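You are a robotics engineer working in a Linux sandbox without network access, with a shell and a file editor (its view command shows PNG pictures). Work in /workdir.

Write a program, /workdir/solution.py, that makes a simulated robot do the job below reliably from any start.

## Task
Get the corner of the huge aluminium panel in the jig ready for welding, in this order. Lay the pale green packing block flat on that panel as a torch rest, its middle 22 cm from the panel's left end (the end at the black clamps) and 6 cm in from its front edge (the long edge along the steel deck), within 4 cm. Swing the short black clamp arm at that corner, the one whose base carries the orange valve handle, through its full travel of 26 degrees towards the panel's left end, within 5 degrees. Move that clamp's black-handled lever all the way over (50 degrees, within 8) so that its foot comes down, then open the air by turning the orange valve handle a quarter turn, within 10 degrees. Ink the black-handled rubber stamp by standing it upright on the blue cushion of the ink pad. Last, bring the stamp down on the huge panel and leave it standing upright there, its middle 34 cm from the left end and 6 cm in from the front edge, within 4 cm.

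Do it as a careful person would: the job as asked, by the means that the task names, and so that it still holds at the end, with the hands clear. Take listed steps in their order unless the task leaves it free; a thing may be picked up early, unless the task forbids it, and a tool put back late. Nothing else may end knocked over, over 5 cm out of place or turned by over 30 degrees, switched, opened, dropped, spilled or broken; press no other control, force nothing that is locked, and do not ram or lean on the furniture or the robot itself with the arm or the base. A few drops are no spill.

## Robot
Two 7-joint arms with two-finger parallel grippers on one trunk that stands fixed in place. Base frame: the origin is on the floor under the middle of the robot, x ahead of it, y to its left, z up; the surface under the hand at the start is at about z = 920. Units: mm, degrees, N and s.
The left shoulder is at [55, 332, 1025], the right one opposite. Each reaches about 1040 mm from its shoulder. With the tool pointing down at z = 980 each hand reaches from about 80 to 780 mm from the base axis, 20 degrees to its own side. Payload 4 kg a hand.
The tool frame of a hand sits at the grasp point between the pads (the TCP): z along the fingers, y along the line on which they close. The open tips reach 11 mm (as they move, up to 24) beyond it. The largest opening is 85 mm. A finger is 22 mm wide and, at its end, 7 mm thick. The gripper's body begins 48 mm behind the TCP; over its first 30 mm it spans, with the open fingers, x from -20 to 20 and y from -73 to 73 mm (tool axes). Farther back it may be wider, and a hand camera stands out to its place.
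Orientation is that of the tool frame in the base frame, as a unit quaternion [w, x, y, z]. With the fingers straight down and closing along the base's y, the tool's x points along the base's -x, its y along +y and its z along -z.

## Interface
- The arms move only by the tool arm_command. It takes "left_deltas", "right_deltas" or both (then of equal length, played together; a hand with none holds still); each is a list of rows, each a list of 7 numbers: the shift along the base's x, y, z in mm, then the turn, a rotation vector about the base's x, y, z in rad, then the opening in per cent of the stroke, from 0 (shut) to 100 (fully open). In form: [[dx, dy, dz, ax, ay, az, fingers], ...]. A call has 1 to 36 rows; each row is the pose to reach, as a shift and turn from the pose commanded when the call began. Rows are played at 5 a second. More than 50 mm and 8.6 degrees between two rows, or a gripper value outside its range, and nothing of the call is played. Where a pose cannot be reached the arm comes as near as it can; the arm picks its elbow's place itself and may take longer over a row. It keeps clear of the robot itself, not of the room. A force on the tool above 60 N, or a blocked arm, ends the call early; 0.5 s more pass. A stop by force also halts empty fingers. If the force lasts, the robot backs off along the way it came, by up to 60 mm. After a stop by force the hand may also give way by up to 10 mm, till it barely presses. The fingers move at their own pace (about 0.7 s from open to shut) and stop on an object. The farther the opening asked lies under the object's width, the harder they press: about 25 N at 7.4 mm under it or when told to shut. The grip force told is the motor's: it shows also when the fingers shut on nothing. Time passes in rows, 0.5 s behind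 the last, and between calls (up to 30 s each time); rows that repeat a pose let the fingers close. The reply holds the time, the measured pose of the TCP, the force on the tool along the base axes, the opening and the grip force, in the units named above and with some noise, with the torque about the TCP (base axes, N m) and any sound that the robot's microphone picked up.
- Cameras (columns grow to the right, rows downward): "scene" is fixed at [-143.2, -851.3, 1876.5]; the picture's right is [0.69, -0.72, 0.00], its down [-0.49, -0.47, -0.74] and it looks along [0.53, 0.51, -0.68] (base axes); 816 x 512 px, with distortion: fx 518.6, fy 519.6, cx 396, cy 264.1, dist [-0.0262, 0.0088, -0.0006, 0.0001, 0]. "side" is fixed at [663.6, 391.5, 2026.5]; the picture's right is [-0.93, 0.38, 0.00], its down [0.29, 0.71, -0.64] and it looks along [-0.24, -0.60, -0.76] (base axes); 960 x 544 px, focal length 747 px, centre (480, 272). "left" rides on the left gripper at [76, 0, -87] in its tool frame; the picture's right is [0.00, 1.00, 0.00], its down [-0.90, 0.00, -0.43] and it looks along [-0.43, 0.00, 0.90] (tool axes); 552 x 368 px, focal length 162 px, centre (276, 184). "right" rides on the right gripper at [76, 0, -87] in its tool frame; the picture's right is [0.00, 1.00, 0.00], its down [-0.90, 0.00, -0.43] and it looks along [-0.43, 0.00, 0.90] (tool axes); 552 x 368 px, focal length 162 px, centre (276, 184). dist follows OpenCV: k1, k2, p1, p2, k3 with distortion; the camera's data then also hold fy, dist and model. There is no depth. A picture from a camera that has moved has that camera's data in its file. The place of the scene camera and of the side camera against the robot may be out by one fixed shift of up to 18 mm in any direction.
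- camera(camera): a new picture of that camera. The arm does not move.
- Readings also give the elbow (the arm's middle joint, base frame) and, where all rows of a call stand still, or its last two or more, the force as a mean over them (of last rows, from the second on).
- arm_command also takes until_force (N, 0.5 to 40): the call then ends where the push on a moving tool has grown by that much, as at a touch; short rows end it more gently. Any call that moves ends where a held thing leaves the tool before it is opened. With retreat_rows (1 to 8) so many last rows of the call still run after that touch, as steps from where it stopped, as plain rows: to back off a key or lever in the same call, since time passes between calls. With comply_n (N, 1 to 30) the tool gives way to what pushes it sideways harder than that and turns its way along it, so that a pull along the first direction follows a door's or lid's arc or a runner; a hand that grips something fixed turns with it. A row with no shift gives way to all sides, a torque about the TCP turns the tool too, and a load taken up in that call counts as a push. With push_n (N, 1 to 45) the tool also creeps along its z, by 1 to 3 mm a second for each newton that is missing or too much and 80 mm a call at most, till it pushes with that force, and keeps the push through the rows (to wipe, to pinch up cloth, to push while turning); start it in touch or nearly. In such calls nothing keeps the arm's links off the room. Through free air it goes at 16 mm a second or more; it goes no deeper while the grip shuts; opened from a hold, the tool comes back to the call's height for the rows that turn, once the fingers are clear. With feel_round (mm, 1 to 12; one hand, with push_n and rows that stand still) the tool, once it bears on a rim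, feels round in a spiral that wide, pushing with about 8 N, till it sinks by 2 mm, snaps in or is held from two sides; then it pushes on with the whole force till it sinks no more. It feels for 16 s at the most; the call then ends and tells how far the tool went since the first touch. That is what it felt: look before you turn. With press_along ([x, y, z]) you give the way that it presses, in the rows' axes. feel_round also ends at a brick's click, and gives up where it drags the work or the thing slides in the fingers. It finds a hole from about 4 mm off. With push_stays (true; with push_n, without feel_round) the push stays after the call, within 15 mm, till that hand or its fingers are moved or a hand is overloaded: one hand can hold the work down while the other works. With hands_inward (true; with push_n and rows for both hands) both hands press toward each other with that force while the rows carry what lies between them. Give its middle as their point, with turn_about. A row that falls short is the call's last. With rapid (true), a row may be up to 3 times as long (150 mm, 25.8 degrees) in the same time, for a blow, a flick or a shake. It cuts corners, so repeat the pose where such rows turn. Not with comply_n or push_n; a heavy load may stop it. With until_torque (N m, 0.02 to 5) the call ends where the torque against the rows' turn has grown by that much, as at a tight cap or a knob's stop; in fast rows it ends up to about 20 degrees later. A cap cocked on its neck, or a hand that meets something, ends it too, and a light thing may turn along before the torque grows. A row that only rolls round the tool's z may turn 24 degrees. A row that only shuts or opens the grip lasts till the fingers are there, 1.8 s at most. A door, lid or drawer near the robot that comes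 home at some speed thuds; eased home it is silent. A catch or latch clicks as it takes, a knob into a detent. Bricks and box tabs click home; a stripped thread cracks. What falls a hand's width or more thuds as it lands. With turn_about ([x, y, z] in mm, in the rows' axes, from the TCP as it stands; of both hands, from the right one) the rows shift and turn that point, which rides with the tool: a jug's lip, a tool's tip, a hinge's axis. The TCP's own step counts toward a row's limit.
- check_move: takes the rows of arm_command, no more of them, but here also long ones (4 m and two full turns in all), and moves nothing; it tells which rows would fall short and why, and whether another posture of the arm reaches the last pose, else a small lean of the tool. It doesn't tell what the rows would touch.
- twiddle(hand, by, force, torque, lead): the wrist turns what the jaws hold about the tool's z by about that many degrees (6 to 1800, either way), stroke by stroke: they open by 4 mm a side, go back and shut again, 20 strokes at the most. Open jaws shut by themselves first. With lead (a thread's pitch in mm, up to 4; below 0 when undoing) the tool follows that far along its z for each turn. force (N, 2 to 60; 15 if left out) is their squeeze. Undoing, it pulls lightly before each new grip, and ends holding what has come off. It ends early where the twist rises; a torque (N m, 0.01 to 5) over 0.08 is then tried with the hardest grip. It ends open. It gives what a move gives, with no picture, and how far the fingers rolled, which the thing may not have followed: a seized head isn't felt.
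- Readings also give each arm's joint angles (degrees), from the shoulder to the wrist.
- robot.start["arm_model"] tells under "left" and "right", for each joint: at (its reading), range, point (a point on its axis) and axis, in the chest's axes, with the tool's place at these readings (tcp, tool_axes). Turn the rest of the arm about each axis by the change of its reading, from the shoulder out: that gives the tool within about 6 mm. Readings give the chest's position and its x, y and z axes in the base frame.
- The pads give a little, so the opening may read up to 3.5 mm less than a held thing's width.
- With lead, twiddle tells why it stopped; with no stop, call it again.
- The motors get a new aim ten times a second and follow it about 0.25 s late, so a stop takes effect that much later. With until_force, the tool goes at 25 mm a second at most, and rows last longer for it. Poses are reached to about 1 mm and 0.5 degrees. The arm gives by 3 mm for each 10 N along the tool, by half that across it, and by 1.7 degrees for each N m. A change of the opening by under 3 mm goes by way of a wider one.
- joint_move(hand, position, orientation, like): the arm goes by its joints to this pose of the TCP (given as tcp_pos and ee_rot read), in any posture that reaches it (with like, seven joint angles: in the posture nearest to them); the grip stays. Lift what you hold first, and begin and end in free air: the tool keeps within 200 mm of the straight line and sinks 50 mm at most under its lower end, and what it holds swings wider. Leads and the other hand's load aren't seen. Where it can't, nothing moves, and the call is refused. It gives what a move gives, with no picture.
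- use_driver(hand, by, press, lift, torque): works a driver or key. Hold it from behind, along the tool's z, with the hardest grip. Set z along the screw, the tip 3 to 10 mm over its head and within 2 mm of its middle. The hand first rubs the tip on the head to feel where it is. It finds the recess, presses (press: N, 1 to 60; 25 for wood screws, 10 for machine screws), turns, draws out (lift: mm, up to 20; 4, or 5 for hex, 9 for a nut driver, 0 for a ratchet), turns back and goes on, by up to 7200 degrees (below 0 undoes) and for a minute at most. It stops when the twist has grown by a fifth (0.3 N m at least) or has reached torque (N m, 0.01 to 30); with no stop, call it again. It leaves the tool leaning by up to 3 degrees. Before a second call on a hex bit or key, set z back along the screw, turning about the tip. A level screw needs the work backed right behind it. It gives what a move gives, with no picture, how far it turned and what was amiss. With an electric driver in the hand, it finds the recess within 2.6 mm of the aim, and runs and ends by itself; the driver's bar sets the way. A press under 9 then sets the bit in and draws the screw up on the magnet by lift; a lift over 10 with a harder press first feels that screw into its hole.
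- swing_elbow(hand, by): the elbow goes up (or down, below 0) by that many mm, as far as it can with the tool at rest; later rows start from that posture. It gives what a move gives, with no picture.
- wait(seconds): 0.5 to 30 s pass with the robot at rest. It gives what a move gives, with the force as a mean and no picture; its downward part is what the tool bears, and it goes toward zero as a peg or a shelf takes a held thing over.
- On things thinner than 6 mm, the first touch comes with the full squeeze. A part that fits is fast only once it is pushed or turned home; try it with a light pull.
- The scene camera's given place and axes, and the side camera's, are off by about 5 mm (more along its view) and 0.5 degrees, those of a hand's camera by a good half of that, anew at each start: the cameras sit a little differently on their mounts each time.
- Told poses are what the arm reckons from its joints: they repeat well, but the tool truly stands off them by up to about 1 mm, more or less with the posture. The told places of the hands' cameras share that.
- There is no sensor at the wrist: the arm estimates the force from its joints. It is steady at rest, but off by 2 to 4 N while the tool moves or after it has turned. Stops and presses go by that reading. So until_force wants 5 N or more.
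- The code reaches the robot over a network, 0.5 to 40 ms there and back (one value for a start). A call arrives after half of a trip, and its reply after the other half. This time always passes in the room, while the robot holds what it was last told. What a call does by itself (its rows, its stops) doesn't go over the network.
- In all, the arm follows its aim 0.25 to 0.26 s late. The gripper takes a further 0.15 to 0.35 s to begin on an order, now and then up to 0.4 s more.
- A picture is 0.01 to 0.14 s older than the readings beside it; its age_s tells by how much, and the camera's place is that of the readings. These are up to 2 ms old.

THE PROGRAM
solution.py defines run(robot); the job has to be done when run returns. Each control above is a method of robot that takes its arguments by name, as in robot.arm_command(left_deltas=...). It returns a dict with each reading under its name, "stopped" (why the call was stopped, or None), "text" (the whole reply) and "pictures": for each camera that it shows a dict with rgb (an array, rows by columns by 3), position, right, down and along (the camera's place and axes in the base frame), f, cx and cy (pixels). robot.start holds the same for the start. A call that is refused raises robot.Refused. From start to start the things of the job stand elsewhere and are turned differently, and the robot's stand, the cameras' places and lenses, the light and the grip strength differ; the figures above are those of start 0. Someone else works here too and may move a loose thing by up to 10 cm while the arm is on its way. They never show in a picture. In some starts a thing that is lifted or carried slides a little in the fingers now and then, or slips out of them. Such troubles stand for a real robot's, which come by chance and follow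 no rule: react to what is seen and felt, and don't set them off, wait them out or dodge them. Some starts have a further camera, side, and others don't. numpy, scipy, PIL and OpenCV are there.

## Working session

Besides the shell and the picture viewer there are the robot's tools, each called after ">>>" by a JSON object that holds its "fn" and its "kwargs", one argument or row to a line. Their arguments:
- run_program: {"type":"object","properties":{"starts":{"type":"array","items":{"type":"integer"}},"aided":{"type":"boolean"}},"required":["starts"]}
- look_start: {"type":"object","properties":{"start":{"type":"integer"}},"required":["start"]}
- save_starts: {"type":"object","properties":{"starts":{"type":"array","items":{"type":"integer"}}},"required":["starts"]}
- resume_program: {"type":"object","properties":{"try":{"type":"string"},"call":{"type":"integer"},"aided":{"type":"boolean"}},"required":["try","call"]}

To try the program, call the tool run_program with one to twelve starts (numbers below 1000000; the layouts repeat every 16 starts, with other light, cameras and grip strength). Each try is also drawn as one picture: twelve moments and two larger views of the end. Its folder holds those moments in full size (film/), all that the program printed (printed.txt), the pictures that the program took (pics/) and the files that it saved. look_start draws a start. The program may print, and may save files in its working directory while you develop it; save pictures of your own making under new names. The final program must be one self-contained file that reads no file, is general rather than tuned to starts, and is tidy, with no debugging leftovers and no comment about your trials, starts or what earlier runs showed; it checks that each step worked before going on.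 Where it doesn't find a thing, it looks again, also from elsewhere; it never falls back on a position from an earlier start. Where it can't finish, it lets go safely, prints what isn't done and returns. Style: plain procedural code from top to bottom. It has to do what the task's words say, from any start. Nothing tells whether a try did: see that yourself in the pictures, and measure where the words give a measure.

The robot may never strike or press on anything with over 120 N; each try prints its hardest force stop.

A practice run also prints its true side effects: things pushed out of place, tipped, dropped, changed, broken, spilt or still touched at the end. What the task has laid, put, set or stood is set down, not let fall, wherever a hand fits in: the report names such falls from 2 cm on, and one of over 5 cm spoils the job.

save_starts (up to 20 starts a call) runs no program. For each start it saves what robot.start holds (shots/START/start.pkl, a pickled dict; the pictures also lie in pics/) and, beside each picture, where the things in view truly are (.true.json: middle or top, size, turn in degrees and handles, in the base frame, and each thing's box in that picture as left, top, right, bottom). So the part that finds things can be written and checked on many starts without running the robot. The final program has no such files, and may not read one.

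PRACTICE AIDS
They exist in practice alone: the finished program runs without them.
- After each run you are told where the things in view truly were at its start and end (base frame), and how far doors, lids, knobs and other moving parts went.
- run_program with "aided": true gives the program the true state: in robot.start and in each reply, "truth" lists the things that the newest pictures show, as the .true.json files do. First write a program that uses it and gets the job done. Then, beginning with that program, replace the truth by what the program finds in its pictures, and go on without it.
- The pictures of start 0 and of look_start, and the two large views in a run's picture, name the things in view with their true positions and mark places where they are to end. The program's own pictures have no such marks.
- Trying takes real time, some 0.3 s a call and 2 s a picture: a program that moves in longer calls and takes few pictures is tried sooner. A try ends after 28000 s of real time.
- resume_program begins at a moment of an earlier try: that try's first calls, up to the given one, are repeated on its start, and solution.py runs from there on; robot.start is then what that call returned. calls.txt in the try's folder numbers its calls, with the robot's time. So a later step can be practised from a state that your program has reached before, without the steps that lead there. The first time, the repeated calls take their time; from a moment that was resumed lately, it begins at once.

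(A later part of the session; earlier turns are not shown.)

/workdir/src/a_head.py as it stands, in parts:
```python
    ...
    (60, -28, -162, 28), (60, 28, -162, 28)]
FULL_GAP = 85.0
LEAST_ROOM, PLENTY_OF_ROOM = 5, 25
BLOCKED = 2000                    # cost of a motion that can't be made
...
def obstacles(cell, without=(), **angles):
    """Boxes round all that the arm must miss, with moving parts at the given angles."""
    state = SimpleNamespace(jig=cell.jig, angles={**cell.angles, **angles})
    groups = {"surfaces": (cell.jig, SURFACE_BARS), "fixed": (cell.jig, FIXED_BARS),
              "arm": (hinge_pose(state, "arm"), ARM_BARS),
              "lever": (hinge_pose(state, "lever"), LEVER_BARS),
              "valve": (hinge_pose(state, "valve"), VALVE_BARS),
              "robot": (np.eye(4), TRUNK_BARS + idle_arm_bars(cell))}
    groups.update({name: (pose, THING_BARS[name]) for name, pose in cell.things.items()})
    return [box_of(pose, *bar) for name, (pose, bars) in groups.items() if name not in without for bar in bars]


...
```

```bash
cd /workdir && cat src/b_move.py src/c_see.py
```

```text
# ---------------------------------------------------------------- planning

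def grips(rolls, pitches, tip_gap=None):
    """Tool poses that come down a frame's z onto its origin, rolled about z and pitched about
    the closing line. With tip_gap the fingertips' lowest edge is at the origin, else the pads."""
    roll, pitch = np.transpose(list(product(rolls, pitches)))
    contact = 6 * Z if tip_gap is None else tip_reach(tip_gap) * Z - np.outer(11 * np.sign(pitch), X)
    return turn(Z, roll) @ turn(Y, 180 + pitch) @ shift(-contact)


def lean(poses):
    """Degrees by which tool poses lean from pointing straight down."""
    return np.degrees(np.arccos(np.clip(-poses[..., 2, 2], -1, 1)))


def tightness(rooms):
    """Cost of having only so much room: none with plenty, prohibitive below the least."""
    lack = np.maximum(PLENTY_OF_ROOM - rooms, 0) / (PLENTY_OF_ROOM - LEAST_ROOM)
    return (30 * lack ** 2 + BLOCKED * lack * (lack > 1)).sum(-1)


def bowed_routes(here, goals, bows, rolls):
    """Smooth ways from here to each goal pose. Each has three bows, a shift and a turn apiece,
    along it, and may add a full roll of the tool in order to go round the other way."""
    s = np.linspace(0, 1, 25)[1:]
    weights = np.column_stack([4 * s * (1 - s) ** 3, 6 * s ** 2 * (1 - s) ** 2, 4 * s ** 3 * (1 - s)])
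    offsets = weights @ bows * np.minimum(apart(here, goals) / 250, 1)[:, None, None]
    routes = moved(between(here, goals[:, None], s), 200 * offsets[..., :3], 0.3 * offsets[..., 3:])
    return routes @ turn(Z, np.outer(rolls, s))


def rate_motions(cell, routes, air, paths, stages):
    """Cost of going along each route and then along its path, and the postures on the way."""
    arm, here = cell.arms[cell.hand], tool_pose(cell)
    postures = [np.tile(joints(cell), (len(routes), 1))]
    # A route keeps extra room, except where it leaves a tight place or enters one.
    doubt = cell.doubt * np.array([1, 1, 0.6, 0])
    room_now = np.append(hand_room(here, air), arm_room(arm, postures[0][:1], air)) - doubt
    leaving = 0.15 * apart(here, routes)[..., None] + np.minimum(room_now - LEAST_ROOM - 2, 0)
    entering = 0.15 * apart(routes, routes[:, -1:])[..., None]
    extra = doubt + np.minimum(np.minimum(leaving, entering), (12, 12, 6, 0))
    costs = 0.02 * apart(routes[:, :-1], routes[:, 1:]).sum(1)
    rooms = []
    for poses, stage in zip(np.hstack([routes, paths]).swapaxes(0, 1), [air] * routes.shape[1] + stages):
        q, reached = inverse(arm, poses, postures[-1])
        postures.append(q)
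        rooms.append(arm_room(arm, q, stage))
        costs += BLOCKED * ~reached
    on_route, on_path = np.split(np.stack(rooms, 1), [routes.shape[1]], 1)
    for tight in (tightness(np.dstack([hand_room(routes, air), on_route]) - extra), tightness(on_path)):
        costs += tight.max(1) + 2 * tight.mean(1)
    return costs + (postures[-1][:, ::2] ** 2).sum(1), np.stack(postures[1:], 1)


def choose_motion(cell, paths, costs, stages, held=()):
    """Picks, from the tool paths (n, k, 4, 4) with their k stages, the best that the arm can get
    to and follow. Returns the route to its start, the postures on the way and the path, or None."""
    arm, random = cell.arms[cell.hand], cell.random
    wrists = apply(paths @ np.linalg.inv(arm.tool), arm.points[[5]])
    span = np.linalg.norm(arm.points[[3, 5]] - arm.points[[1, 3]], axis=1).sum()
    costs = costs + BLOCKED * (np.linalg.norm(wrists - arm.points[1], axis=-1).max((1, 2)) > span)
    for k, stage in enumerate(stages):
        costs[costs < BLOCKED] += tightness(hand_room(paths[costs < BLOCKED, k], stage))
    order = np.argsort(costs)[:np.sum(costs < BLOCKED)]
    if not len(order):
        return None

    # Each round keeps the ten best motions and fills up with variations of them.
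    count, air = 150, stage_of(cell, finger_gap(cell), held)
    index, rolls, bows = np.full(count, order[0]), np.zeros(count), np.zeros((count, 3, 6))
    for round_number in range(30):
        varied = np.arange(count) >= 10
        redrawn = varied & (random.random((2, count)) < (0.3 if round_number else 1))
        index = np.where(redrawn[0], order[((len(order) + 1) ** random.random(count)).astype(int) - 1], index)
        rolls = np.where(redrawn[1], random.choice((0, 0, 360, -360), count), rolls)
        bows += random.normal(size=bows.shape) * (varied * random.random(count) ** 2)[:, None, None]
        routes = bowed_routes(tool_pose(cell), paths[index, 0], bows, rolls)
        total, postures = rate_motions(cell, routes, air, paths[index], stages)
        total += costs[index]
        best = total.argmin()
        if total[best] < costs.min() + 10 * (round_number + 1):
            break
        parents = np.tile(np.argsort(total)[:10], count // 10)
        index, rolls, bows, routes, postures, total = (
            x[parents] for x in (index, rolls, bows, routes, postures, total))
    best = total.argmin()
    cell.debug = (round_number, round(costs.min()), round(costs[index[best]]), round(total[best]))
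    return (routes[best], postures[best], paths[index[best]]) if total[best] < BLOCKED else None


# ---------------------------------------------------------------- moving

def joints(cell, hand=None):
    return np.radians(cell.readings[f"{hand or cell.hand}_joint angles"])


def finger_gap(cell):
    return cell.readings[f"{cell.hand}_finger_gap"]


def tool_force(cell):
    return np.array(cell.readings[f"{cell.hand}_wrist_force"])


def tool_pose(cell):
    pose = shift(cell.readings[f"{cell.hand}_tcp_pos"])
    pose[:3, :3] = Rotation.from_quat(np.roll(cell.readings[f"{cell.hand}_ee_rot"], -1)).as_matrix()
    return pose


def play(cell, poses, gap, **options):
    """Plays tool poses as rows. Returns why the robot stopped early, or None."""
    for first in range(0, len(poses), 36):
        steps, vectors = difference(tool_pose(cell), np.array(poses[first:first + 36]))
        rows = np.column_stack([steps, vectors, np.full(len(steps), np.clip(100 * gap / FULL_GAP, 0, 100))])
        cell.readings.update(cell.robot.arm_command(**{f"{cell.hand}_deltas": rows.tolist()}, **options))
        if cell.readings["stopped"]:
            break
    return cell.readings["stopped"]


def glide(cell, path, gap, speed=100, **options):
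    """Moves the tool through the poses of path at about that many mm a second, easing in and out."""
    path = np.array([tool_pose(cell), *path])
    marks = np.concatenate([[0], np.cumsum(apart(path[:-1], path[1:]) + 1e-6)])
    shares = np.linspace(0, 1, int(marks[-1] / speed * 5) + 3)[1:]
    shares -= 0.4 * np.sin(2 * np.pi * shares) / (2 * np.pi)
    spots = np.interp(shares * marks[-1], marks, np.arange(len(path)))
    legs = np.minimum(spots.astype(int), len(path) - 2)
    return play(cell, between(path[legs], path[legs + 1], spots - legs), gap, **options)


def set_fingers(cell, gap):
    if abs(finger_gap(cell) - gap) > 1:
        play(cell, [tool_pose(cell)] * 5, gap)


def reach(cell, paths, costs, stages):
    """Takes the empty hand to the start of the best of these paths. Returns that path, or None."""
    for _ in range(6):
        motion = choose_motion(cell, paths, costs, stages)
        if motion is None:
            return None
        route, postures, path = motion
        for part in np.array_split(np.arange(len(route)), 1 + int(apart(route[:-1], route[1:]).sum() / 250)):
            stopped = glide(cell, route[part], finger_gap(cell), 120)
            if stopped or np.abs(joints(cell) - postures[part[-1]]).max() > 0.2:
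                break
        else:
            set_fingers(cell, stages[0].gap)
            return path
    return None


# ---------------------------------------------------------------- seeing

def prepare(camera, data):
    """A picture with its colour cast and brightness evened out, and its camera's geometry."""
    rgb = cv2.GaussianBlur(np.float32(data["rgb"]), (0, 0), 0.7)
    grey = rgb.mean(2)
    low, high = np.percentile(grey, (50, 85))
    white = np.median(rgb[(grey >= low) & (grey <= high)], 0) + 1
    hue, saturation, value = cv2.split(cv2.cvtColor(rgb / white, cv2.COLOR_RGB2HSV))
    lens = np.array([[data["f"], 0, data["cx"] - 0.5], [0, data.get("fy") or data["f"], data["cy"] - 0.5], Z])
    down, right = (np.indices(grey.shape) - lens[[1, 0], 2, None, None]) / data["f"]
    own_fingers = (camera in ("left", "right")) & (down > 0.08) & (np.abs(right) < 0.6 + down)
    return SimpleNamespace(
        hue=hue, saturation=saturation, value=value, open_view=~own_fingers, lens=lens,
        distortion=np.zeros(5) if data.get("dist") is None else np.array(data["dist"], float),
        position=np.array(data["position"]), axes=np.array([data["right"], data["down"], data["along"]]))


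def look(cell, camera=None):
    camera = camera or cell.hand
    return prepare(camera, cell.robot.camera(camera=camera)["pictures"][camera])


def ramp(values, low, high):
    return np.clip((values - low) / (high - low), 0, 1)


def coloured(picture, colour):
    """For each pixel, from 0 to 1, how clearly it has that colour."""
    hue, spread, saturation = COLOURS[colour]
    return (ramp(np.abs(wrap(picture.hue - hue)), 1.5 * spread, spread) * ramp(picture.value, 0.12, 0.25)
            * ramp(picture.saturation, 0.3 * saturation, 0.7 * saturation))


def sample(picture, layer, points, outside=0):
    """Values of a layer of the picture where it shows the points (..., 3)."""
    x, y, depth = np.moveaxis((points - picture.position) @ picture.axes.T, -1, 0)
    x, y = np.where(depth > 10, np.array([x, y]) / np.maximum(depth, 10), 3).clip(-3, 3)
    k1, k2, p1, p2, k3 = picture.distortion
    r2 = np.minimum(x * x + y * y, 2)
    scale = 1 + r2 * (k1 + r2 * (k2 + r2 * k3)) + 2 * (p1 * y + p2 * x)
    (fx, _, cx), (_, fy, cy) = picture.lens[:2]
    pixels = [cy + fy * (scale * y + p1 * r2), cx + fx * (scale * x + p2 * r2)]
    return map_coordinates(np.float32(layer), pixels, order=1, cval=outside)


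def rays(picture, pixels):
    """Directions, in the base frame, in which the pixels (n, 2) look."""
    flat = cv2.undistortPoints(np.float64(pixels).reshape(-1, 1, 2), picture.lens, picture.distortion)
    return unit(np.column_stack([flat[:, 0], np.ones(len(flat))]) @ picture.axes)


def points_on(lines, spacing):
    return np.concatenate([np.linspace(a, b, int(np.linalg.norm(np.subtract(a, b)) / spacing) + 2) for a, b in lines])


def best_nearby(score, poses, step, steps, turns=(0,)):
    """The pose that scores best on a level grid round the given poses, and its score."""
    grid = [(step * i, step * j, 0) for i, j in product(range(-steps, steps + 1), repeat=2)]
    trials = moved(np.reshape(poses, (-1, 1, 1, 4, 4)), np.array(grid)[:, None], np.outer(np.radians(turns), Z))
    trials = trials.reshape(-1, 4, 4)
    scores = np.concatenate([score(some) for some in np.array_split(trials, len(trials) // 1000 + 1)])
    return trials[scores.argmax()], scores.max()


def main_heading(pictures):
    """The heading, to within quarter turns, that most level straight edges in the pictures have."""
    normals = [np.zeros((0, 3))]
    for picture in pictures:
        lines = cv2.createLineSegmentDetector().detect(np.uint8(np.clip(180 * picture.value, 0, 255)))[0]
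        if lines is not None:
            ends = lines.reshape(-1, 2, 2)
            columns, rows = ends.mean(1).astype(int).T
            normals.append(np.cross(rays(picture, ends[:, 0]), rays(picture, ends[:, 1]))[picture.open_view[rows, columns]]
                           * picture.lens[0, 0])
    normals = np.concatenate(normals)
    trials = np.arange(-45, 45, 0.05)
    misses = wrap(np.degrees(np.arctan2(normals[:, 1], normals[:, 0])) - trials[:, None], 90)
    return trials[np.argmax(np.exp(-misses ** 2) @ np.abs(normals[:, 2]) ** 1.5)]


def jig_roughly(pictures):
    """The jig's frame from where the pictures show its black clamps on light ground, and a score."""
    dark, light = points_on(DARK_LINES, 50), points_on(LIGHT_LINES, 100)
    handle = [np.add(VALVE_PIVOT, 40 * Y)]
    layers = [((ramp(p.value, 0.75, 0.45) - 0.5) * p.open_view,
               cv2.blur(cv2.dilate(coloured(p, "orange"), np.ones((13, 13))), (13, 13))) for p in pictures]

    def score(poses):
        return sum(sample(p, darkness, apply(poses, dark)).mean(1) - sample(p, darkness, apply(poses, light)).mean(1)
                   + 0.3 * sample(p, orange, apply(poses, handle))[:, 0] for p, (darkness, orange) in zip(pictures, layers))

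    pose, _ = best_nearby(score, turn(Z, main_heading(pictures)), 30, 30, (0, 90, 180, 270))
    return best_nearby(score, pose, 5, 10)


def jig_exactly(picture, rough):
    """The jig's frame from the edges of beam, panel and clamp base in a close picture, and a score."""
    shade = np.log(picture.value + 0.1)
    darker = np.concatenate([points_on([line], 12) - 2 * towards for *line, towards in JIG_EDGES])
    lighter = np.concatenate([points_on([line], 12) + 2 * towards for *line, towards in JIG_EDGES])
    crosswise = darker[:, 0] == lighter[:, 0]

    def score(poses):
        a, b = (sample(picture, np.where(picture.open_view, shade, np.nan), apply(poses, side), np.nan)
                for side in (darker, lighter))
        contrast = np.nan_to_num(np.tanh(3 * (b - a)))
        return np.sqrt(contrast[:, crosswise].sum(1).clip(0) * contrast[:, ~crosswise].sum(1).clip(0))

    pose = rough @ turn(Z, np.clip(wrap(main_heading([picture]) - heading(rough), 90), -2, 2))
    pose, _ = best_nearby(score, pose, 2, 30)
    return best_nearby(score, pose, 0.5, 4)


def seen_from(frame, point):
    return place(np.linalg.inv(frame), point)


def ground_height(cell, name, point):
    """Height of what a thing would rest on at that point."""
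    if name != "pad" and "pad" in cell.things and np.all(np.abs(seen_from(cell.things["pad"], point)[:2]) < (55, 36)):
        return cell.things["pad"][2, 3] + CUSHION_TOP
    return STRIP_Z if seen_from(cell.jig, point)[0] > PANEL_FRONT else DECK_Z


def silhouettes(kind, poses, eye, directions):
    """For each pose of a thing and each line of sight, whether it meets its body, and its black handle."""
    axes = np.float32(poses[:, :3, :3].transpose(2, 0, 1))
    eye = np.float32((axes * (eye - poses[:, :3, 3])).sum(2, keepdims=True))
    directions = axes @ np.float32(directions.T) + 1e-9
    body, handle = np.zeros((2, *directions.shape[1:]), bool)
    for length, width, bottom, top in kind.slabs:
        a, b = ((np.float32(corner)[:, None, None] - eye) / directions
                for corner in ((-length / 2, -width / 2, bottom), (length / 2, width / 2, top)))
        body |= np.minimum(a, b).max(0) < np.maximum(a, b).min(0)
    for height, radius in kind.balls:
        middle = np.float32(height * Z)[:, None, None] - eye
        handle |= (middle ** 2).sum(0) - (middle * directions).sum(0) ** 2 < radius ** 2
    return body & ~handle, handle


def fit_thing(kind, picture, colour, point, ground):
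    """The pose near a point in which a thing overlaps best with what the picture shows, and that overlap."""
    ray = unit(point - picture.position)
    across = unit(np.cross(ray, picture.axes[1]))
    number = np.arange(1500)[:, None]
    disc = np.sqrt(number / 1500) * (np.cos(2.4 * number) * across + np.sin(2.4 * number) * np.cross(ray, across))
    points = point + 80 * disc
    directions = unit(points - picture.position)
    seen = sample(picture, colour, points)
    dark = sample(picture, ramp(picture.value, 0.6, 0.4), points, 0.7) * (1 - seen)
    # Black or wood may be a finger or the stamp in front of the thing, and hardly counts against a pose.
    absent = (1 - seen) * (1 - 0.8 * np.maximum(dark, sample(picture, coloured(picture, "wood"), points)))

    def overlap(poses):
        body, handle = silhouettes(kind, poses, picture.position, directions)
        return (body @ seen + 0.5 * (handle @ dark)) / (1 + seen.sum() + body @ absent + 0.5 * handle.sum(1))

    fits = []
    for rest, period, belief in kind.rests:
        pose, _ = best_nearby(overlap, shift([*point[:2], ground]) @ rest, 7, 4, range(0, period, 15))
        pose, _ = best_nearby(overlap, pose, 2.5, 3, range(-12, 13, 4))
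        pose, score = best_nearby(overlap, pose, 0.8, 2, range(-3, 4))
        fits.append((pose, belief * score))
    return max(fits, key=lambda fit: fit[1])


def spot(cell, name, picture, least=0.55):
    """Notes where the picture shows a loose thing at rest. Tells whether it shows it that clearly."""
    colour = coloured(picture, THINGS[name].colour)
    _, _, sizes, middles = cv2.connectedComponentsWithStats(np.uint8(colour > 0.5))
    best, best_score = None, least
    for blob in 1 + np.argsort(-sizes[1:, cv2.CC_STAT_AREA])[:10]:
        ray, point = rays(picture, middles[blob])[0], place(cell.jig, DECK_MIDDLE)
        for _ in range(2):
            ground = ground_height(cell, name, point)
            distance = (ground + 12 - picture.position[2]) / min(ray[2], -0.01)
            point = picture.position + distance * ray
        area = sizes[blob, cv2.CC_STAT_AREA] * (distance / picture.lens[0, 0]) ** 2
        if area > 60 and np.linalg.norm(seen_from(cell.jig, point) - DECK_MIDDLE) < 480:
            pose, score = fit_thing(THINGS[name], picture, colour, point, ground)
            if score > best_score:
                best, best_score = pose, score
                cell.fit = score
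    if best is not None:
        cell.things[name] = best
    return best is not None


def see(cell, name):
    """Looks for a thing with the hand's camera, and notes the others where they show clearly."""
    picture = look(cell)
    found = {other: spot(cell, other, picture, 0.55 if other == name else 0.78) for other in THINGS}
    return found[name]


def see_from_afar(cell, name):
    """Looks for a thing with the fixed cameras, which place it only roughly."""
    cameras = [camera for camera in ("scene", "side") if camera in cell.robot.start["pictures"]]
    return any(spot(cell, name, look(cell, camera)) for camera in cameras)


def valve_angle(cell):
    """How far the orange handle is turned, as the hand's camera shows it, or None."""
    picture, angles = look(cell), np.arange(-20, 111)
    points = apply(hinge_pose(cell, "valve", angles), points_on([((25, y, 2), (58, y, 2)) for y in (-8, 0, 8)], 8))
    fits = sample(picture, coloured(picture, "orange"), points).mean(1)
    return angles[fits > 0.9 * fits.max()].mean() if fits.max() > 0.4 else None
```

```bash
cd /workdir && cat src/d_task.py dev/spy.py dev/build.sh
```

```text
# ---------------------------------------------------------------- finding

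def hover(cell, point, height=340):
    """Takes the hand's camera over a point, with the wide side of its picture along the panel's edge."""
    views = grips(range(0, 360, 15), range(-45, 46, 15))
    costs = 0.4 * lean(views) + 0.3 * np.abs(wrap(heading(views), 180))
    poses = shift(point) @ turn(Z, heading(cell.jig)) @ views @ shift(-height * Z - CAMERA_MOUNT)
    return reach(cell, poses[:, None], costs, [stage_of(cell, finger_gap(cell))]) is not None


def find_jig(cell):
    """Locates the jig, first roughly, then from close by, and picks the hand that is nearer the deck."""
    pictures = [prepare(*item) for item in cell.robot.start["pictures"].items()]
    for offset in ((0, 0, 0), (50, 30, 0), (-50, -40, 0), (80, -60, 0)):
        cell.jig, score = jig_roughly(pictures)
        if score > 0.6:
            point = place(cell.jig, np.add(DECK_MIDDLE, offset))
            cell.hand = "left" if point[1] > 0 else "right"
            for picture, name in product(pictures, THINGS):
                spot(cell, name, picture, 0.7)
            hover(cell, point)
            cell.jig, score = jig_exactly(look(cell), cell.jig)
            if score > 20:
                cell.doubt = 0
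                return True
        pictures = [look(cell, camera) for camera in cell.robot.start["pictures"]]
    return False


def find(cell, name):
    """Locates a loose thing with the hand's camera, from other places if need be."""
    if see(cell, name):
        return True
    see_from_afar(cell, name)
    points = [cell.things[name][:3, 3]] if name in cell.things else []
    points += list(apply(cell.jig, np.add(DECK_MIDDLE, [(0, 0, 0), (-170, -100, 0), (220, 50, 0), (60, -150, 0)])))
    return any(hover(cell, point) and see(cell, name) for point in points)


# ---------------------------------------------------------------- carrying

def is_upright(pose):
    return pose[2, 2] > 0.9


def goal_poses(cell, goal):
    """The poses in which a thing may end on the cushion (goal "pad") or at a point of the jig."""
    if goal == "pad":
        return cell.things["pad"] @ shift(CUSHION_TOP * Z) @ turn(Z, (0, 180))
    return cell.jig @ shift(goal) @ turn(Z, range(0, 360, 30))


def rests_at(cell, name, goal):
    offset = seen_from(goal_poses(cell, goal)[0], cell.things[name][:3, 3])
    askew = abs(wrap(heading(cell.things[name]) - heading(goal_poses(cell, goal)[0]), 180))
    if goal == "pad" and (askew > 20 or abs(offset[1]) > 10):
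        return False
    return is_upright(cell.things[name]) and np.linalg.norm(offset) < 18


def ways_to_hold(name, pose):
    """Sets of tool poses in a thing's frame, the best set first, each with its width and opening."""
    if name == "block":
        return [(shift(1.5 * Z) @ grips((roll, roll + 180), range(-60, 61, 10), width), width, opening)
                for roll, width, opening in ((0, 40, 66), (0, 40, 52), (90, 72, FULL_GAP))]
    if is_upright(pose):
        return [(shift(STAMP_KNOB * Z) @ grips(range(0, 360, 15), range(-45, 46, 15)), 28, 60)]
    return [(shift(STAMP_KNOB * Z) @ grips((90, 270), (-70, -55, -40, 40, 55, 70)) @ shift(-10 * Z), 28, 55)]


def carries(cell, name, start, goal):
    """Low ways (n, 13, 4, 4) for a thing from the pose start to its goal, and their costs."""
    ends = goal_poses(cell, goal)
    level = max(ends[0, 2, 3], ground_height(cell, name, start[:3, 3])) + 15
    lifted = shift((level - start[2, 3] + 14 * (1 - start[2, 2])) * Z) @ start
    body = [(x, 0, 10, 22) for x in (-18, 0, 18)]
    boxes, s = obstacles(cell, (name, "surfaces", "pad")), np.linspace(0, 1, 11)
    ways, costs = [], []
    for end, (swerve, rise) in product(ends, ((0, 0), (-70, 0), (70, 0), (-130, 0), (130, 0), (0, 60))):
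        aside = unit(np.cross(Z, end[:3, 3] - start[:3, 3]) + 1e-6 * X)
        detour = np.outer(swerve * np.sin(np.pi * s), aside) + np.outer(rise * np.minimum(3 - 3 * s, 1), Z)
        way = shift(detour) @ between(lifted, shift((level - end[2, 3]) * Z) @ end, s)
        ways.append([start, *way, end])
        costs.append(0.1 * abs(wrap(heading(end) - heading(start))) + 0.08 * abs(swerve) + rise
                     + tightness(clearance(carried_balls(way[1:-1], body), boxes)))
    return np.array(ways), np.array(costs)


def stand_off(poses):
    return shift(25 * Z) @ poses @ shift(-45 * Z)


def carrying_paths(cell, name, start, goal, holds, width, opening):
    """Tool paths that come in, hold a thing, take it to its goal and leave; their costs and stages."""
    ways, costs = carries(cell, name, start, goal)
    held = (ways[:, None] @ holds[:, None]).reshape(-1, *ways.shape[1:])
    paths = np.hstack([stand_off(held[:, :1]), held, stand_off(held[:, -1:])])
    before, during, after = (stage_of(cell, gap, (name,), ("surfaces",)) for gap in (opening, width, width + 16))
    return (paths, np.repeat(costs, len(holds)) + 0.8 * lean(held).mean(1),
            [before] * 2 + [during] * (held.shape[1] - 2) + [after] * 2)


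def holds_width(cell, width):
    return -6 < finger_gap(cell) - width < 4


def pick_up(cell, name, goal):
    """Grips a thing in a way that also suits its goal. Returns the rest of the path, or None."""
    planned = cell.things[name]
    for holds, width, opening in ways_to_hold(name, planned):
        path = reach(cell, *carrying_paths(cell, name, planned, goal, holds, width, opening))
        if path is not None:
            break
    else:
        hover(cell, place(cell.jig, DECK_MIDDLE))
        return None
    if not see(cell, name) or strayed(cell.things[name], planned) > 12:
        return None
    pose = cell.things[name]
    askew = wrap(heading(pose) - heading(planned), 180) if name == "block" else 0
    path[:3] = shift(pose[:3, 3]) @ turn(Z, askew) @ shift(-planned[:3, 3]) @ path[:3]
    # The thing may be moved at any time, so the camera checks on it on the way in.
    for target in between(path[0], path[1], (0.4, 0.7, 1)):
        glide(cell, [target], opening, until_force=10)
        if apart(tool_pose(cell), target, 0) > 5 or not see(cell, name) or strayed(cell.things[name], pose) > 10:
            break
    else:
        set_fingers(cell, 0)
        if holds_width(cell, width):
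            cell.hold = np.linalg.inv(pose) @ tool_pose(cell)
            return path[1:]
        set_fingers(cell, opening)
    glide(cell, path[:1], opening, 60)
    return None


def strayed(pose, former):
    """How far a thing has moved, counting a turn by what it does to the thing's ends."""
    return apart(pose, former, 0) + 0.3 * abs(wrap(heading(pose) - heading(former), 180))


def carry(cell, name, goal, path):
    """Takes the held thing to just over its goal, after the pad if that has been moved meanwhile,
    else back. Returns the tool's pose for setting it down, or None if it has left the fingers."""
    width, trail = finger_gap(cell), [path[0]]
    for _ in range(4):
        for poses, speed in ((path[1:2], 50), (path[2:-2], 90)):
            if glide(cell, poses, 0, speed) or not holds_width(cell, width):
                return None
        trail.extend(path[1:-2])
        if goal != "pad":
            return path[-2]
        former = cell.things["pad"]
        if spot(cell, "pad", look(cell)):
            if strayed(cell.things["pad"], former) < 12:
                return shift(cell.things["pad"][:3, 3] - former[:3, 3]) @ path[-2]
        elif not see_from_afar(cell, "pad"):
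            break
        start = tool_pose(cell) @ np.linalg.inv(cell.hold)
        paths, costs, stages = carrying_paths(cell, name, start, goal, cell.hold[None], width, width)
        motion = choose_motion(cell, paths[:, 1:], costs, stages[1:], held=(name,))
        if motion is None:
            break
        path = motion[2]
    return None if glide(cell, trail[:0:-1], 0, 90) else trail[0]


def set_down(cell, pose):
    """Lowers what the hand may hold till it touches down at about that pose, lets go and draws back."""
    if finger_gap(cell) > 5:
        glide(cell, [shift((tool_pose(cell) - pose)[2, 3] * Z) @ pose], 0, 50)
        glide(cell, [shift(-8 * Z) @ pose], 0, 12, until_force=6)
        if tool_pose(cell)[2, 3] > pose[2, 3] + 3:
            glide(cell, [shift(-8 * Z) @ pose], 0, 8, until_force=9)
        set_fingers(cell, finger_gap(cell) + 16)
    cell.hold = None
    glide(cell, [stand_off(tool_pose(cell))], finger_gap(cell), 60)


def put(cell, name, goal):
    """Moves a thing to its goal, and tells whether it is then seen resting there."""
    for _ in range(8):
        if (goal == "pad" and not find(cell, "pad")) or not find(cell, name):
            return False
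        if rests_at(cell, name, goal):
            return True
        path = pick_up(cell, name, goal)
        if path is not None:
            pose = carry(cell, name, goal, path)
            set_down(cell, shift(-40 * Z) @ tool_pose(cell) if pose is None else pose)
    return False


# ---------------------------------------------------------------- clamp and valve

def hinge_paths(cell, part, angles):
    """Tool paths that come in, move a part through these angles and leave; their costs and stages."""
    if part == "arm":
        point, holds = ARM_PUSH_POINT, grips(range(0, 360, 15), range(-60, 61, 10), 0)
        costs, holds = 0.3 * lean(holds), turn(X, 90) @ holds[:, None]
    elif part == "lever":
        point, holds = KNOB_BALL, turn(Y, 22) @ grips(range(0, 360, 15), range(-120, 121, 15))
        costs, holds = 0.1 * lean(holds), holds[:, None]
    else:
        # The fingers fork the handle loosely, leaning away from the pillar at first and upright at last.
        point, holds = (48, 0, 0), np.vstack(turn(X, [[0], [-10], [-20]]) @ grips((0, 180), range(-30, 31, 10)))
        righting = np.linspace(0, 1, len(angles))[:, None] * np.cross(Z, holds[:, None, :3, 2])
        costs, holds = 0.7 * lean(holds), spin(righting) @ holds[:, None] @ shift(-6 * Z)
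    held = hinge_pose(cell, part, angles) @ shift(point) @ holds
    paths = np.hstack([held[:, :1] @ shift(-55 * Z), held, held[:, -1:] @ shift(-55 * Z)])
    kind = PARTS[part]
    gaps = [kind.opening] * 2 + [kind.width] * (len(angles) - 2) + [kind.opening] * 2
    return paths, costs, [stage_of(cell, gap, (), (part,), **{part: angle})
                          for gap, angle in zip(gaps, np.pad(angles, 1, "edge").clip(0, kind.travel))]


def stroke(cell, kind, poses, angles):
    """Follows the poses of a part's arc, giving way sideways, until it resists; the last stretch
    slowly. Returns the angle at which the hand then stands."""
    give = np.zeros(3)
    for before, pose in zip(poses[:-2], poses[1:-1]):
        if glide(cell, [shift(give) @ pose], kind.gap, 25, until_force=kind.push):
            break
        along, force = unit((pose - before)[:3, 3]), tool_force(cell)
        sideways = force - (force @ along) * along
        give += 0.12 * sideways * (np.linalg.norm(sideways) > 7)
    else:
        glide(cell, [shift(give) @ poses[-1]], kind.gap, 7, until_force=12)
    fine = np.linspace(angles[0], angles[-1], 200)
    arc = np.column_stack([np.interp(fine, angles, poses[:, axis, 3]) for axis in range(3)])
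    return fine[np.linalg.norm(arc + give - tool_pose(cell)[:3, 3], axis=1).argmin()]


def work(cell, part):
    """Moves the clamp arm, the lever or the valve handle to its end, and tells whether it stays there."""
    kind = PARTS[part]
    for _ in range(4):
        first, last = cell.angles[part] - 2 * (part == "arm"), kind.travel - kind.beyond
        angles = np.append(np.linspace(first, max(first + 1, last), 8), kind.travel + kind.beyond)
        path = reach(cell, *hinge_paths(cell, part, angles))
        if path is None:
            hover(cell, place(cell.jig, DECK_MIDDLE))
            continue
        if not glide(cell, path[1:2], kind.opening, until_force=kind.push):
            set_fingers(cell, 0)
        gripped = holds_width(cell, kind.width)
        if gripped:
            set_fingers(cell, kind.gap)
            cell.angles[part] = stroke(cell, kind, path[1:-1], angles)
        set_fingers(cell, kind.opening)
        stays = gripped and still_there(cell, part)
        glide(cell, [tool_pose(cell) @ shift(-55 * Z)], kind.opening, 60)
        if part == "valve":
            seen = valve_angle(cell)
            stays, cell.angles[part] = seen is not None, cell.angles[part] if seen is None else seen
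        if stays and cell.angles[part] > kind.travel - 0.7 * kind.beyond:
            cell.angles[part] = kind.travel
            return True
    return False


def still_there(cell, part):
    """Feels whether a part that has just been let go has stayed where the hand left it."""
    if part == "arm":
        end, push = tool_pose(cell), hinge_pose(cell, "arm")[:3, 1]
        glide(cell, [shift(-25 * push) @ end], 0, 50)
        touched = glide(cell, [shift(6 * push) @ end], 0, 10, until_force=8)
        return bool(touched) and apart(tool_pose(cell), end, 0) < 8
    set_fingers(cell, 0)
    there = holds_width(cell, PARTS[part].width)
    set_fingers(cell, PARTS[part].opening)
    return there


# ---------------------------------------------------------------- the job

def check_and_withdraw(cell):
    """Draws the hand up and looks whether block and stamp are still in place."""
    middle = place(cell.jig, np.mean([BLOCK_GOAL, STAMP_GOAL], 0))
    hover(cell, middle)
    done = put(cell, "block", BLOCK_GOAL) and put(cell, "stamp", STAMP_GOAL)
    hover(cell, middle)
    return done


def run(robot):
    cell = SimpleNamespace(
        robot=robot, readings=dict(robot.start), random=np.random.default_rng(0), hand=None, hold=None,
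        arms={hand: read_arm(robot.start, hand) for hand in ("left", "right")},
        jig=None, doubt=30, things={}, angles=dict.fromkeys(PARTS, 0))
    steps = [
        ("find the jig", find_jig, ()),
        ("lay the packing block on the panel", put, ("block", BLOCK_GOAL)),
        ("swing the short clamp arm", work, ("arm",)),
        ("move the clamp's lever over", work, ("lever",)),
        ("open the air valve", work, ("valve",)),
        ("ink the stamp", put, ("stamp", "pad")),
        ("stand the stamp on the panel", put, ("stamp", STAMP_GOAL)),
        ("confirm that block and stamp are in place", check_and_withdraw, ()),
    ]
    for number, (label, step, arguments) in enumerate(steps):
        try:
            done = step(cell, *arguments)
        except robot.Refused as refusal:
            print("The robot refused a move:", refusal)
            done = False
        if not done:
            if cell.hold is not None:
                set_down(cell, shift(-100 * Z) @ tool_pose(cell))
            print("Not done:", "; ".join(label for label, _, _ in steps[number:]))
            return
        print("Done:", label)


# ---- development wrapper
import time as _time
_log=open('log.txt','w',buffering=1)
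def log(*a): print(*a,file=_log)
NAMES={'block':'packing block','stamp':'rubber stamp','pad':'ink pad top'}
class Spy:
    def __init__(s, robot):
        s.r=robot; s.start=robot.start; s.Refused=robot.Refused; s.truth={}; s.n=0; s.note(robot.start); s.t=_time.process_time()
    def note(s,r):
        for x in r.get('truth',[]): s.truth[x['name']+(' top' if 'top' in x else '')]=x
    def __getattr__(s,name):
        f=getattr(s.r,name)
        def g(**kw):
            cpu=_time.process_time()-s.t; s.n+=1
            try: r=f(**kw)
            except s.Refused as e:
                log('   #',s.n,name,'REFUSED',e); raise
            s.note(r); h=kw.get('hand') or ('left' if 'left_deltas' in kw else 'right')
            o={k:v for k,v in kw.items() if k not in('left_deltas','right_deltas','position','orientation','like','hand')}
            rows=kw.get(h+'_deltas')
            if name=='camera': log('   #',s.n,'camera',kw['camera'])
            else:
                ex=[l[:110] for l in r['text'].split('\n') if not l.startswith(('left_','right_','chest','clock','right joints','left joints','stops so'))]
                log('   #',s.n,name[:5],len(rows) if rows else '',*o.values(),'t',r['clock'],'p',r.get(h+'_tcp_pos'),'F',r.get(h+'_wrist_force'),'gap',r.get(h+'_finger_gap'),'q',[int(v) for v in r.get(h+'_joint angles',[])],'cpu %.1f'%cpu if cpu>1 else '',*ex)
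            s.t=_time.process_time()
            return r
        return g
def _wrap(name,after):
    f=globals()[name]
    def g(*a,**k):
        r=f(*a,**k); after(r,*a); return r
    globals()[name]=g
def _spot(r,cell,name,*a):
    t=SPY.truth.get(NAMES[name]); main=len(a)<2 or a[1]<0.6
    tt=t and (t.get('centre') or t.get('top'),t['yaw'],t.get('tilt'))
    if r:
        p=cell.things[name]; e=np.linalg.norm(p[:2,3]-tt[0][:2]) if t else 0
        if main or e>7: log('spot',name,'' if main else 'aside',p[:3,3].round(),round(heading(p)),'up' if p[2,2]>.9 else 'LYING','fit %.2f'%cell.fit,'err %.0f'%e,'dyaw %.0f'%wrap(heading(p)-tt[1],180) if t else '',tt if t and(e>7 or tt[2]) else '')
    elif main: log('spot',name,'NOT SEEN',tt)
def _jig(r,*a):
    t=SPY.truth.get('front short clamp arm')
    log('jig',r[0][:2,3].round(1),'%.2f score %.1f'%(heading(r[0]),r[1]),'err',t and (r[0][:2,3]-t['pivot'][:2]).round(1))
_wrap('spot',_spot); _wrap('jig_roughly',_jig); _wrap('jig_exactly',_jig)
_wrap('choose_motion',lambda r,cell,paths,*a: log('plan',paths.shape[:2],'NONE' if r is None else 'lean %.0f'%lean(r[2][0]),getattr(cell,'debug','')))
for _n in('stroke','still_there','valve_angle','rests_at','put','work','hover'):
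    _wrap(_n,lambda r,*a,_n=_n: log(_n,*[x for x in a if isinstance(x,str)],'->',r))
_run=run
def run(robot):
    global SPY
    SPY=Spy(robot)
    _run(SPY)
cd /workdir; cat src/a_head.py src/b_move.py src/c_see.py src/d_task.py $1 > solution.py; python3 -m py_compile solution.py; wc -l solution.py
```

```bash
cd /workdir && python3 - <<'E'
import re
p='src/a_head.py'; s=open(p).read()
s=s.replace("FULL_GAP = 85.0\n","CAMERA_MOUNT = (76, 0, -87)\nFULL_GAP = 85.0\n")
s=s.replace("THING_BARS[name]","THINGS[name].bars")
open(p,'w').write(s)
E
cat > dev/names.py <<'E'
import ast,builtins,sys,symtable
src=open('/workdir/solution.py').read()
t=symtable.symtable(src,'s','exec')
glob={s.get_name() for s in t.get_symbols() if s.is_assigned() or s.is_imported() or s.is_namespace()}
used=set()
def walk(tb):
    for s in tb.get_symbols():
        if s.is_referenced() and (s.is_global() or tb is t):
            used.add(s.get_name())
            if s.get_name() not in glob and not hasattr(builtins,s.get_name()): print('UNDEFINED',s.get_name(),'in',tb.get_name())
        if tb is not t and s.is_local() and not s.is_referenced() and not s.get_name().startswith(('_','.')) and not any(s.get_name() in [x.get_name() for x in c.get_symbols()] for c in tb.get_children()): print('unused local',s.get_name(),'in',tb.get_name())
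    for c in tb.get_children(): walk(c)
walk(t)
print('unused globals',sorted(glob-used))
print('long lines',[i+1 for i,l in enumerate(src.split('\n')) if len(l)>120][:40])
E
sh dev/build.sh && python3 dev/names.py; sh dev/build.sh dev/spy.py
```

```text
999 solution.py
unused local without in obstacles
unused local gap in finger_balls
unused local shape in finger_balls
unused local axes in arm_room
unused local shoulder in arm_room
unused local elbow in arm_room
unused local wrist in arm_room
unused local spacing in points_on
unused local score in best_nearby
unused local step in best_nearby
unused local picture in see
unused globals ['run']
long lines [551, 568]
1052 solution.py
```

>>> {"fn": "run_program", "kwargs": {
  "starts": [4],
  "aided": true
}}

```text
start 4: the program ran to its end; ended at 135 s after 75 calls; force stops 0; side effects: none; picture: runs/008_start4/film.png
truly, at the start (base frame, mm): packing block middle [240.0, -574.0, 928.0], turned 8.0 degrees; large aluminium panel middle [1600.0, -1650.0, 895.0], turned -90.0 degrees; front short clamp arm middle [414.0, -190.0, 1123.0], turned to -26.0 degrees (shut 0.0, open -26.0); front short clamp lever middle [528.0, -293.0, 1215.0], turned to 0.0 degrees (shut 0.0, open 50.0); orange air valve lever middle [265.0, -103.0, 1111.0], turned to 0.0 degrees (shut 0.0, open 90.0); rubber stamp middle [372.0, -532.0, 957.0], turned -176.0 degrees; ink pad top [339.0, -735.0, 934.0], turned -111.0 degrees; front long clamp arm middle [348.0, 299.0, 1099.0], turned to 0.0 degrees (shut 0.0, open -55.0); ink pad middle [373.0, -748.0, 928.0], turned -111.0 degrees; wire brush middle [-41.0, -872.0, 940.0], turned -90.0 degrees; aluminium test panel middle [190.0, -1010.0, 931.0],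 turned -87.0 degrees
truly, at the end (base frame, mm): packing block middle [624.0, -366.0, 951.0], turned 91.0 degrees; large aluminium panel middle [1600.0, -1650.0, 895.0], turned -90.0 degrees; front short clamp arm middle [424.0, -153.0, 1123.0], turned to 0.0 degrees (shut 0.0, open -26.0); front short clamp lever middle [572.0, -196.0, 1215.0], turned to 0.4 degrees (shut 0.0, open 50.0); orange air valve lever middle [265.0, -103.0, 1111.0], turned to 0.0 degrees (shut 0.0, open 90.0); rubber stamp middle [372.0, -532.0, 957.0], turned -176.0 degrees; ink pad top [339.0, -735.0, 934.0], turned -111.0 degrees; front long clamp arm middle [348.0, 299.0, 1099.0], turned to 0.0 degrees (shut 0.0, open -55.0); front short clamp foot middle [621.0, -162.0, 1006.0], slid to 0.4 (shut 0.0, open 44.0); front long clamp foot middle [348.0, 733.0, 1005.0], slid to 0.0 (shut 0.0, open 44.0)
truly, parts that move: front short clamp arm turns from 0 (shut) to -26 (open) degrees: -26 at the start, -26 to 0 on the way, 0 at the end; front short clamp lever turns from 0 (shut) to 50 (open) degrees: 0 at the start, 0 to 0.4 on the way, 0.4 at the end; orange air valve lever turns from 0 (shut) to 90 (open) degrees: 0 at the start, 0 to 0 on the way, 0 at the end; front long clamp arm turns from 0 (shut) to -55 (open) degrees: 0 at the start, 0 to 0 on the way, 0 at the end; front short clamp foot slides from 0 (shut) to 44 (open) mm: 0 at the start, 0 to 0.4 on the way, 0.4 at the end; front long clamp foot slides from 0 (shut) to 44 (open) mm: 0 at the start, 0 to 0 on the way, 0 at the end
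Done: find the jig
Done: lay the packing block on the panel
Not done: swing the short clamp arm; move the clamp's lever over; open the air valve; ink the stamp; stand the stamp on the panel; confirm that block and stamp are in place
```

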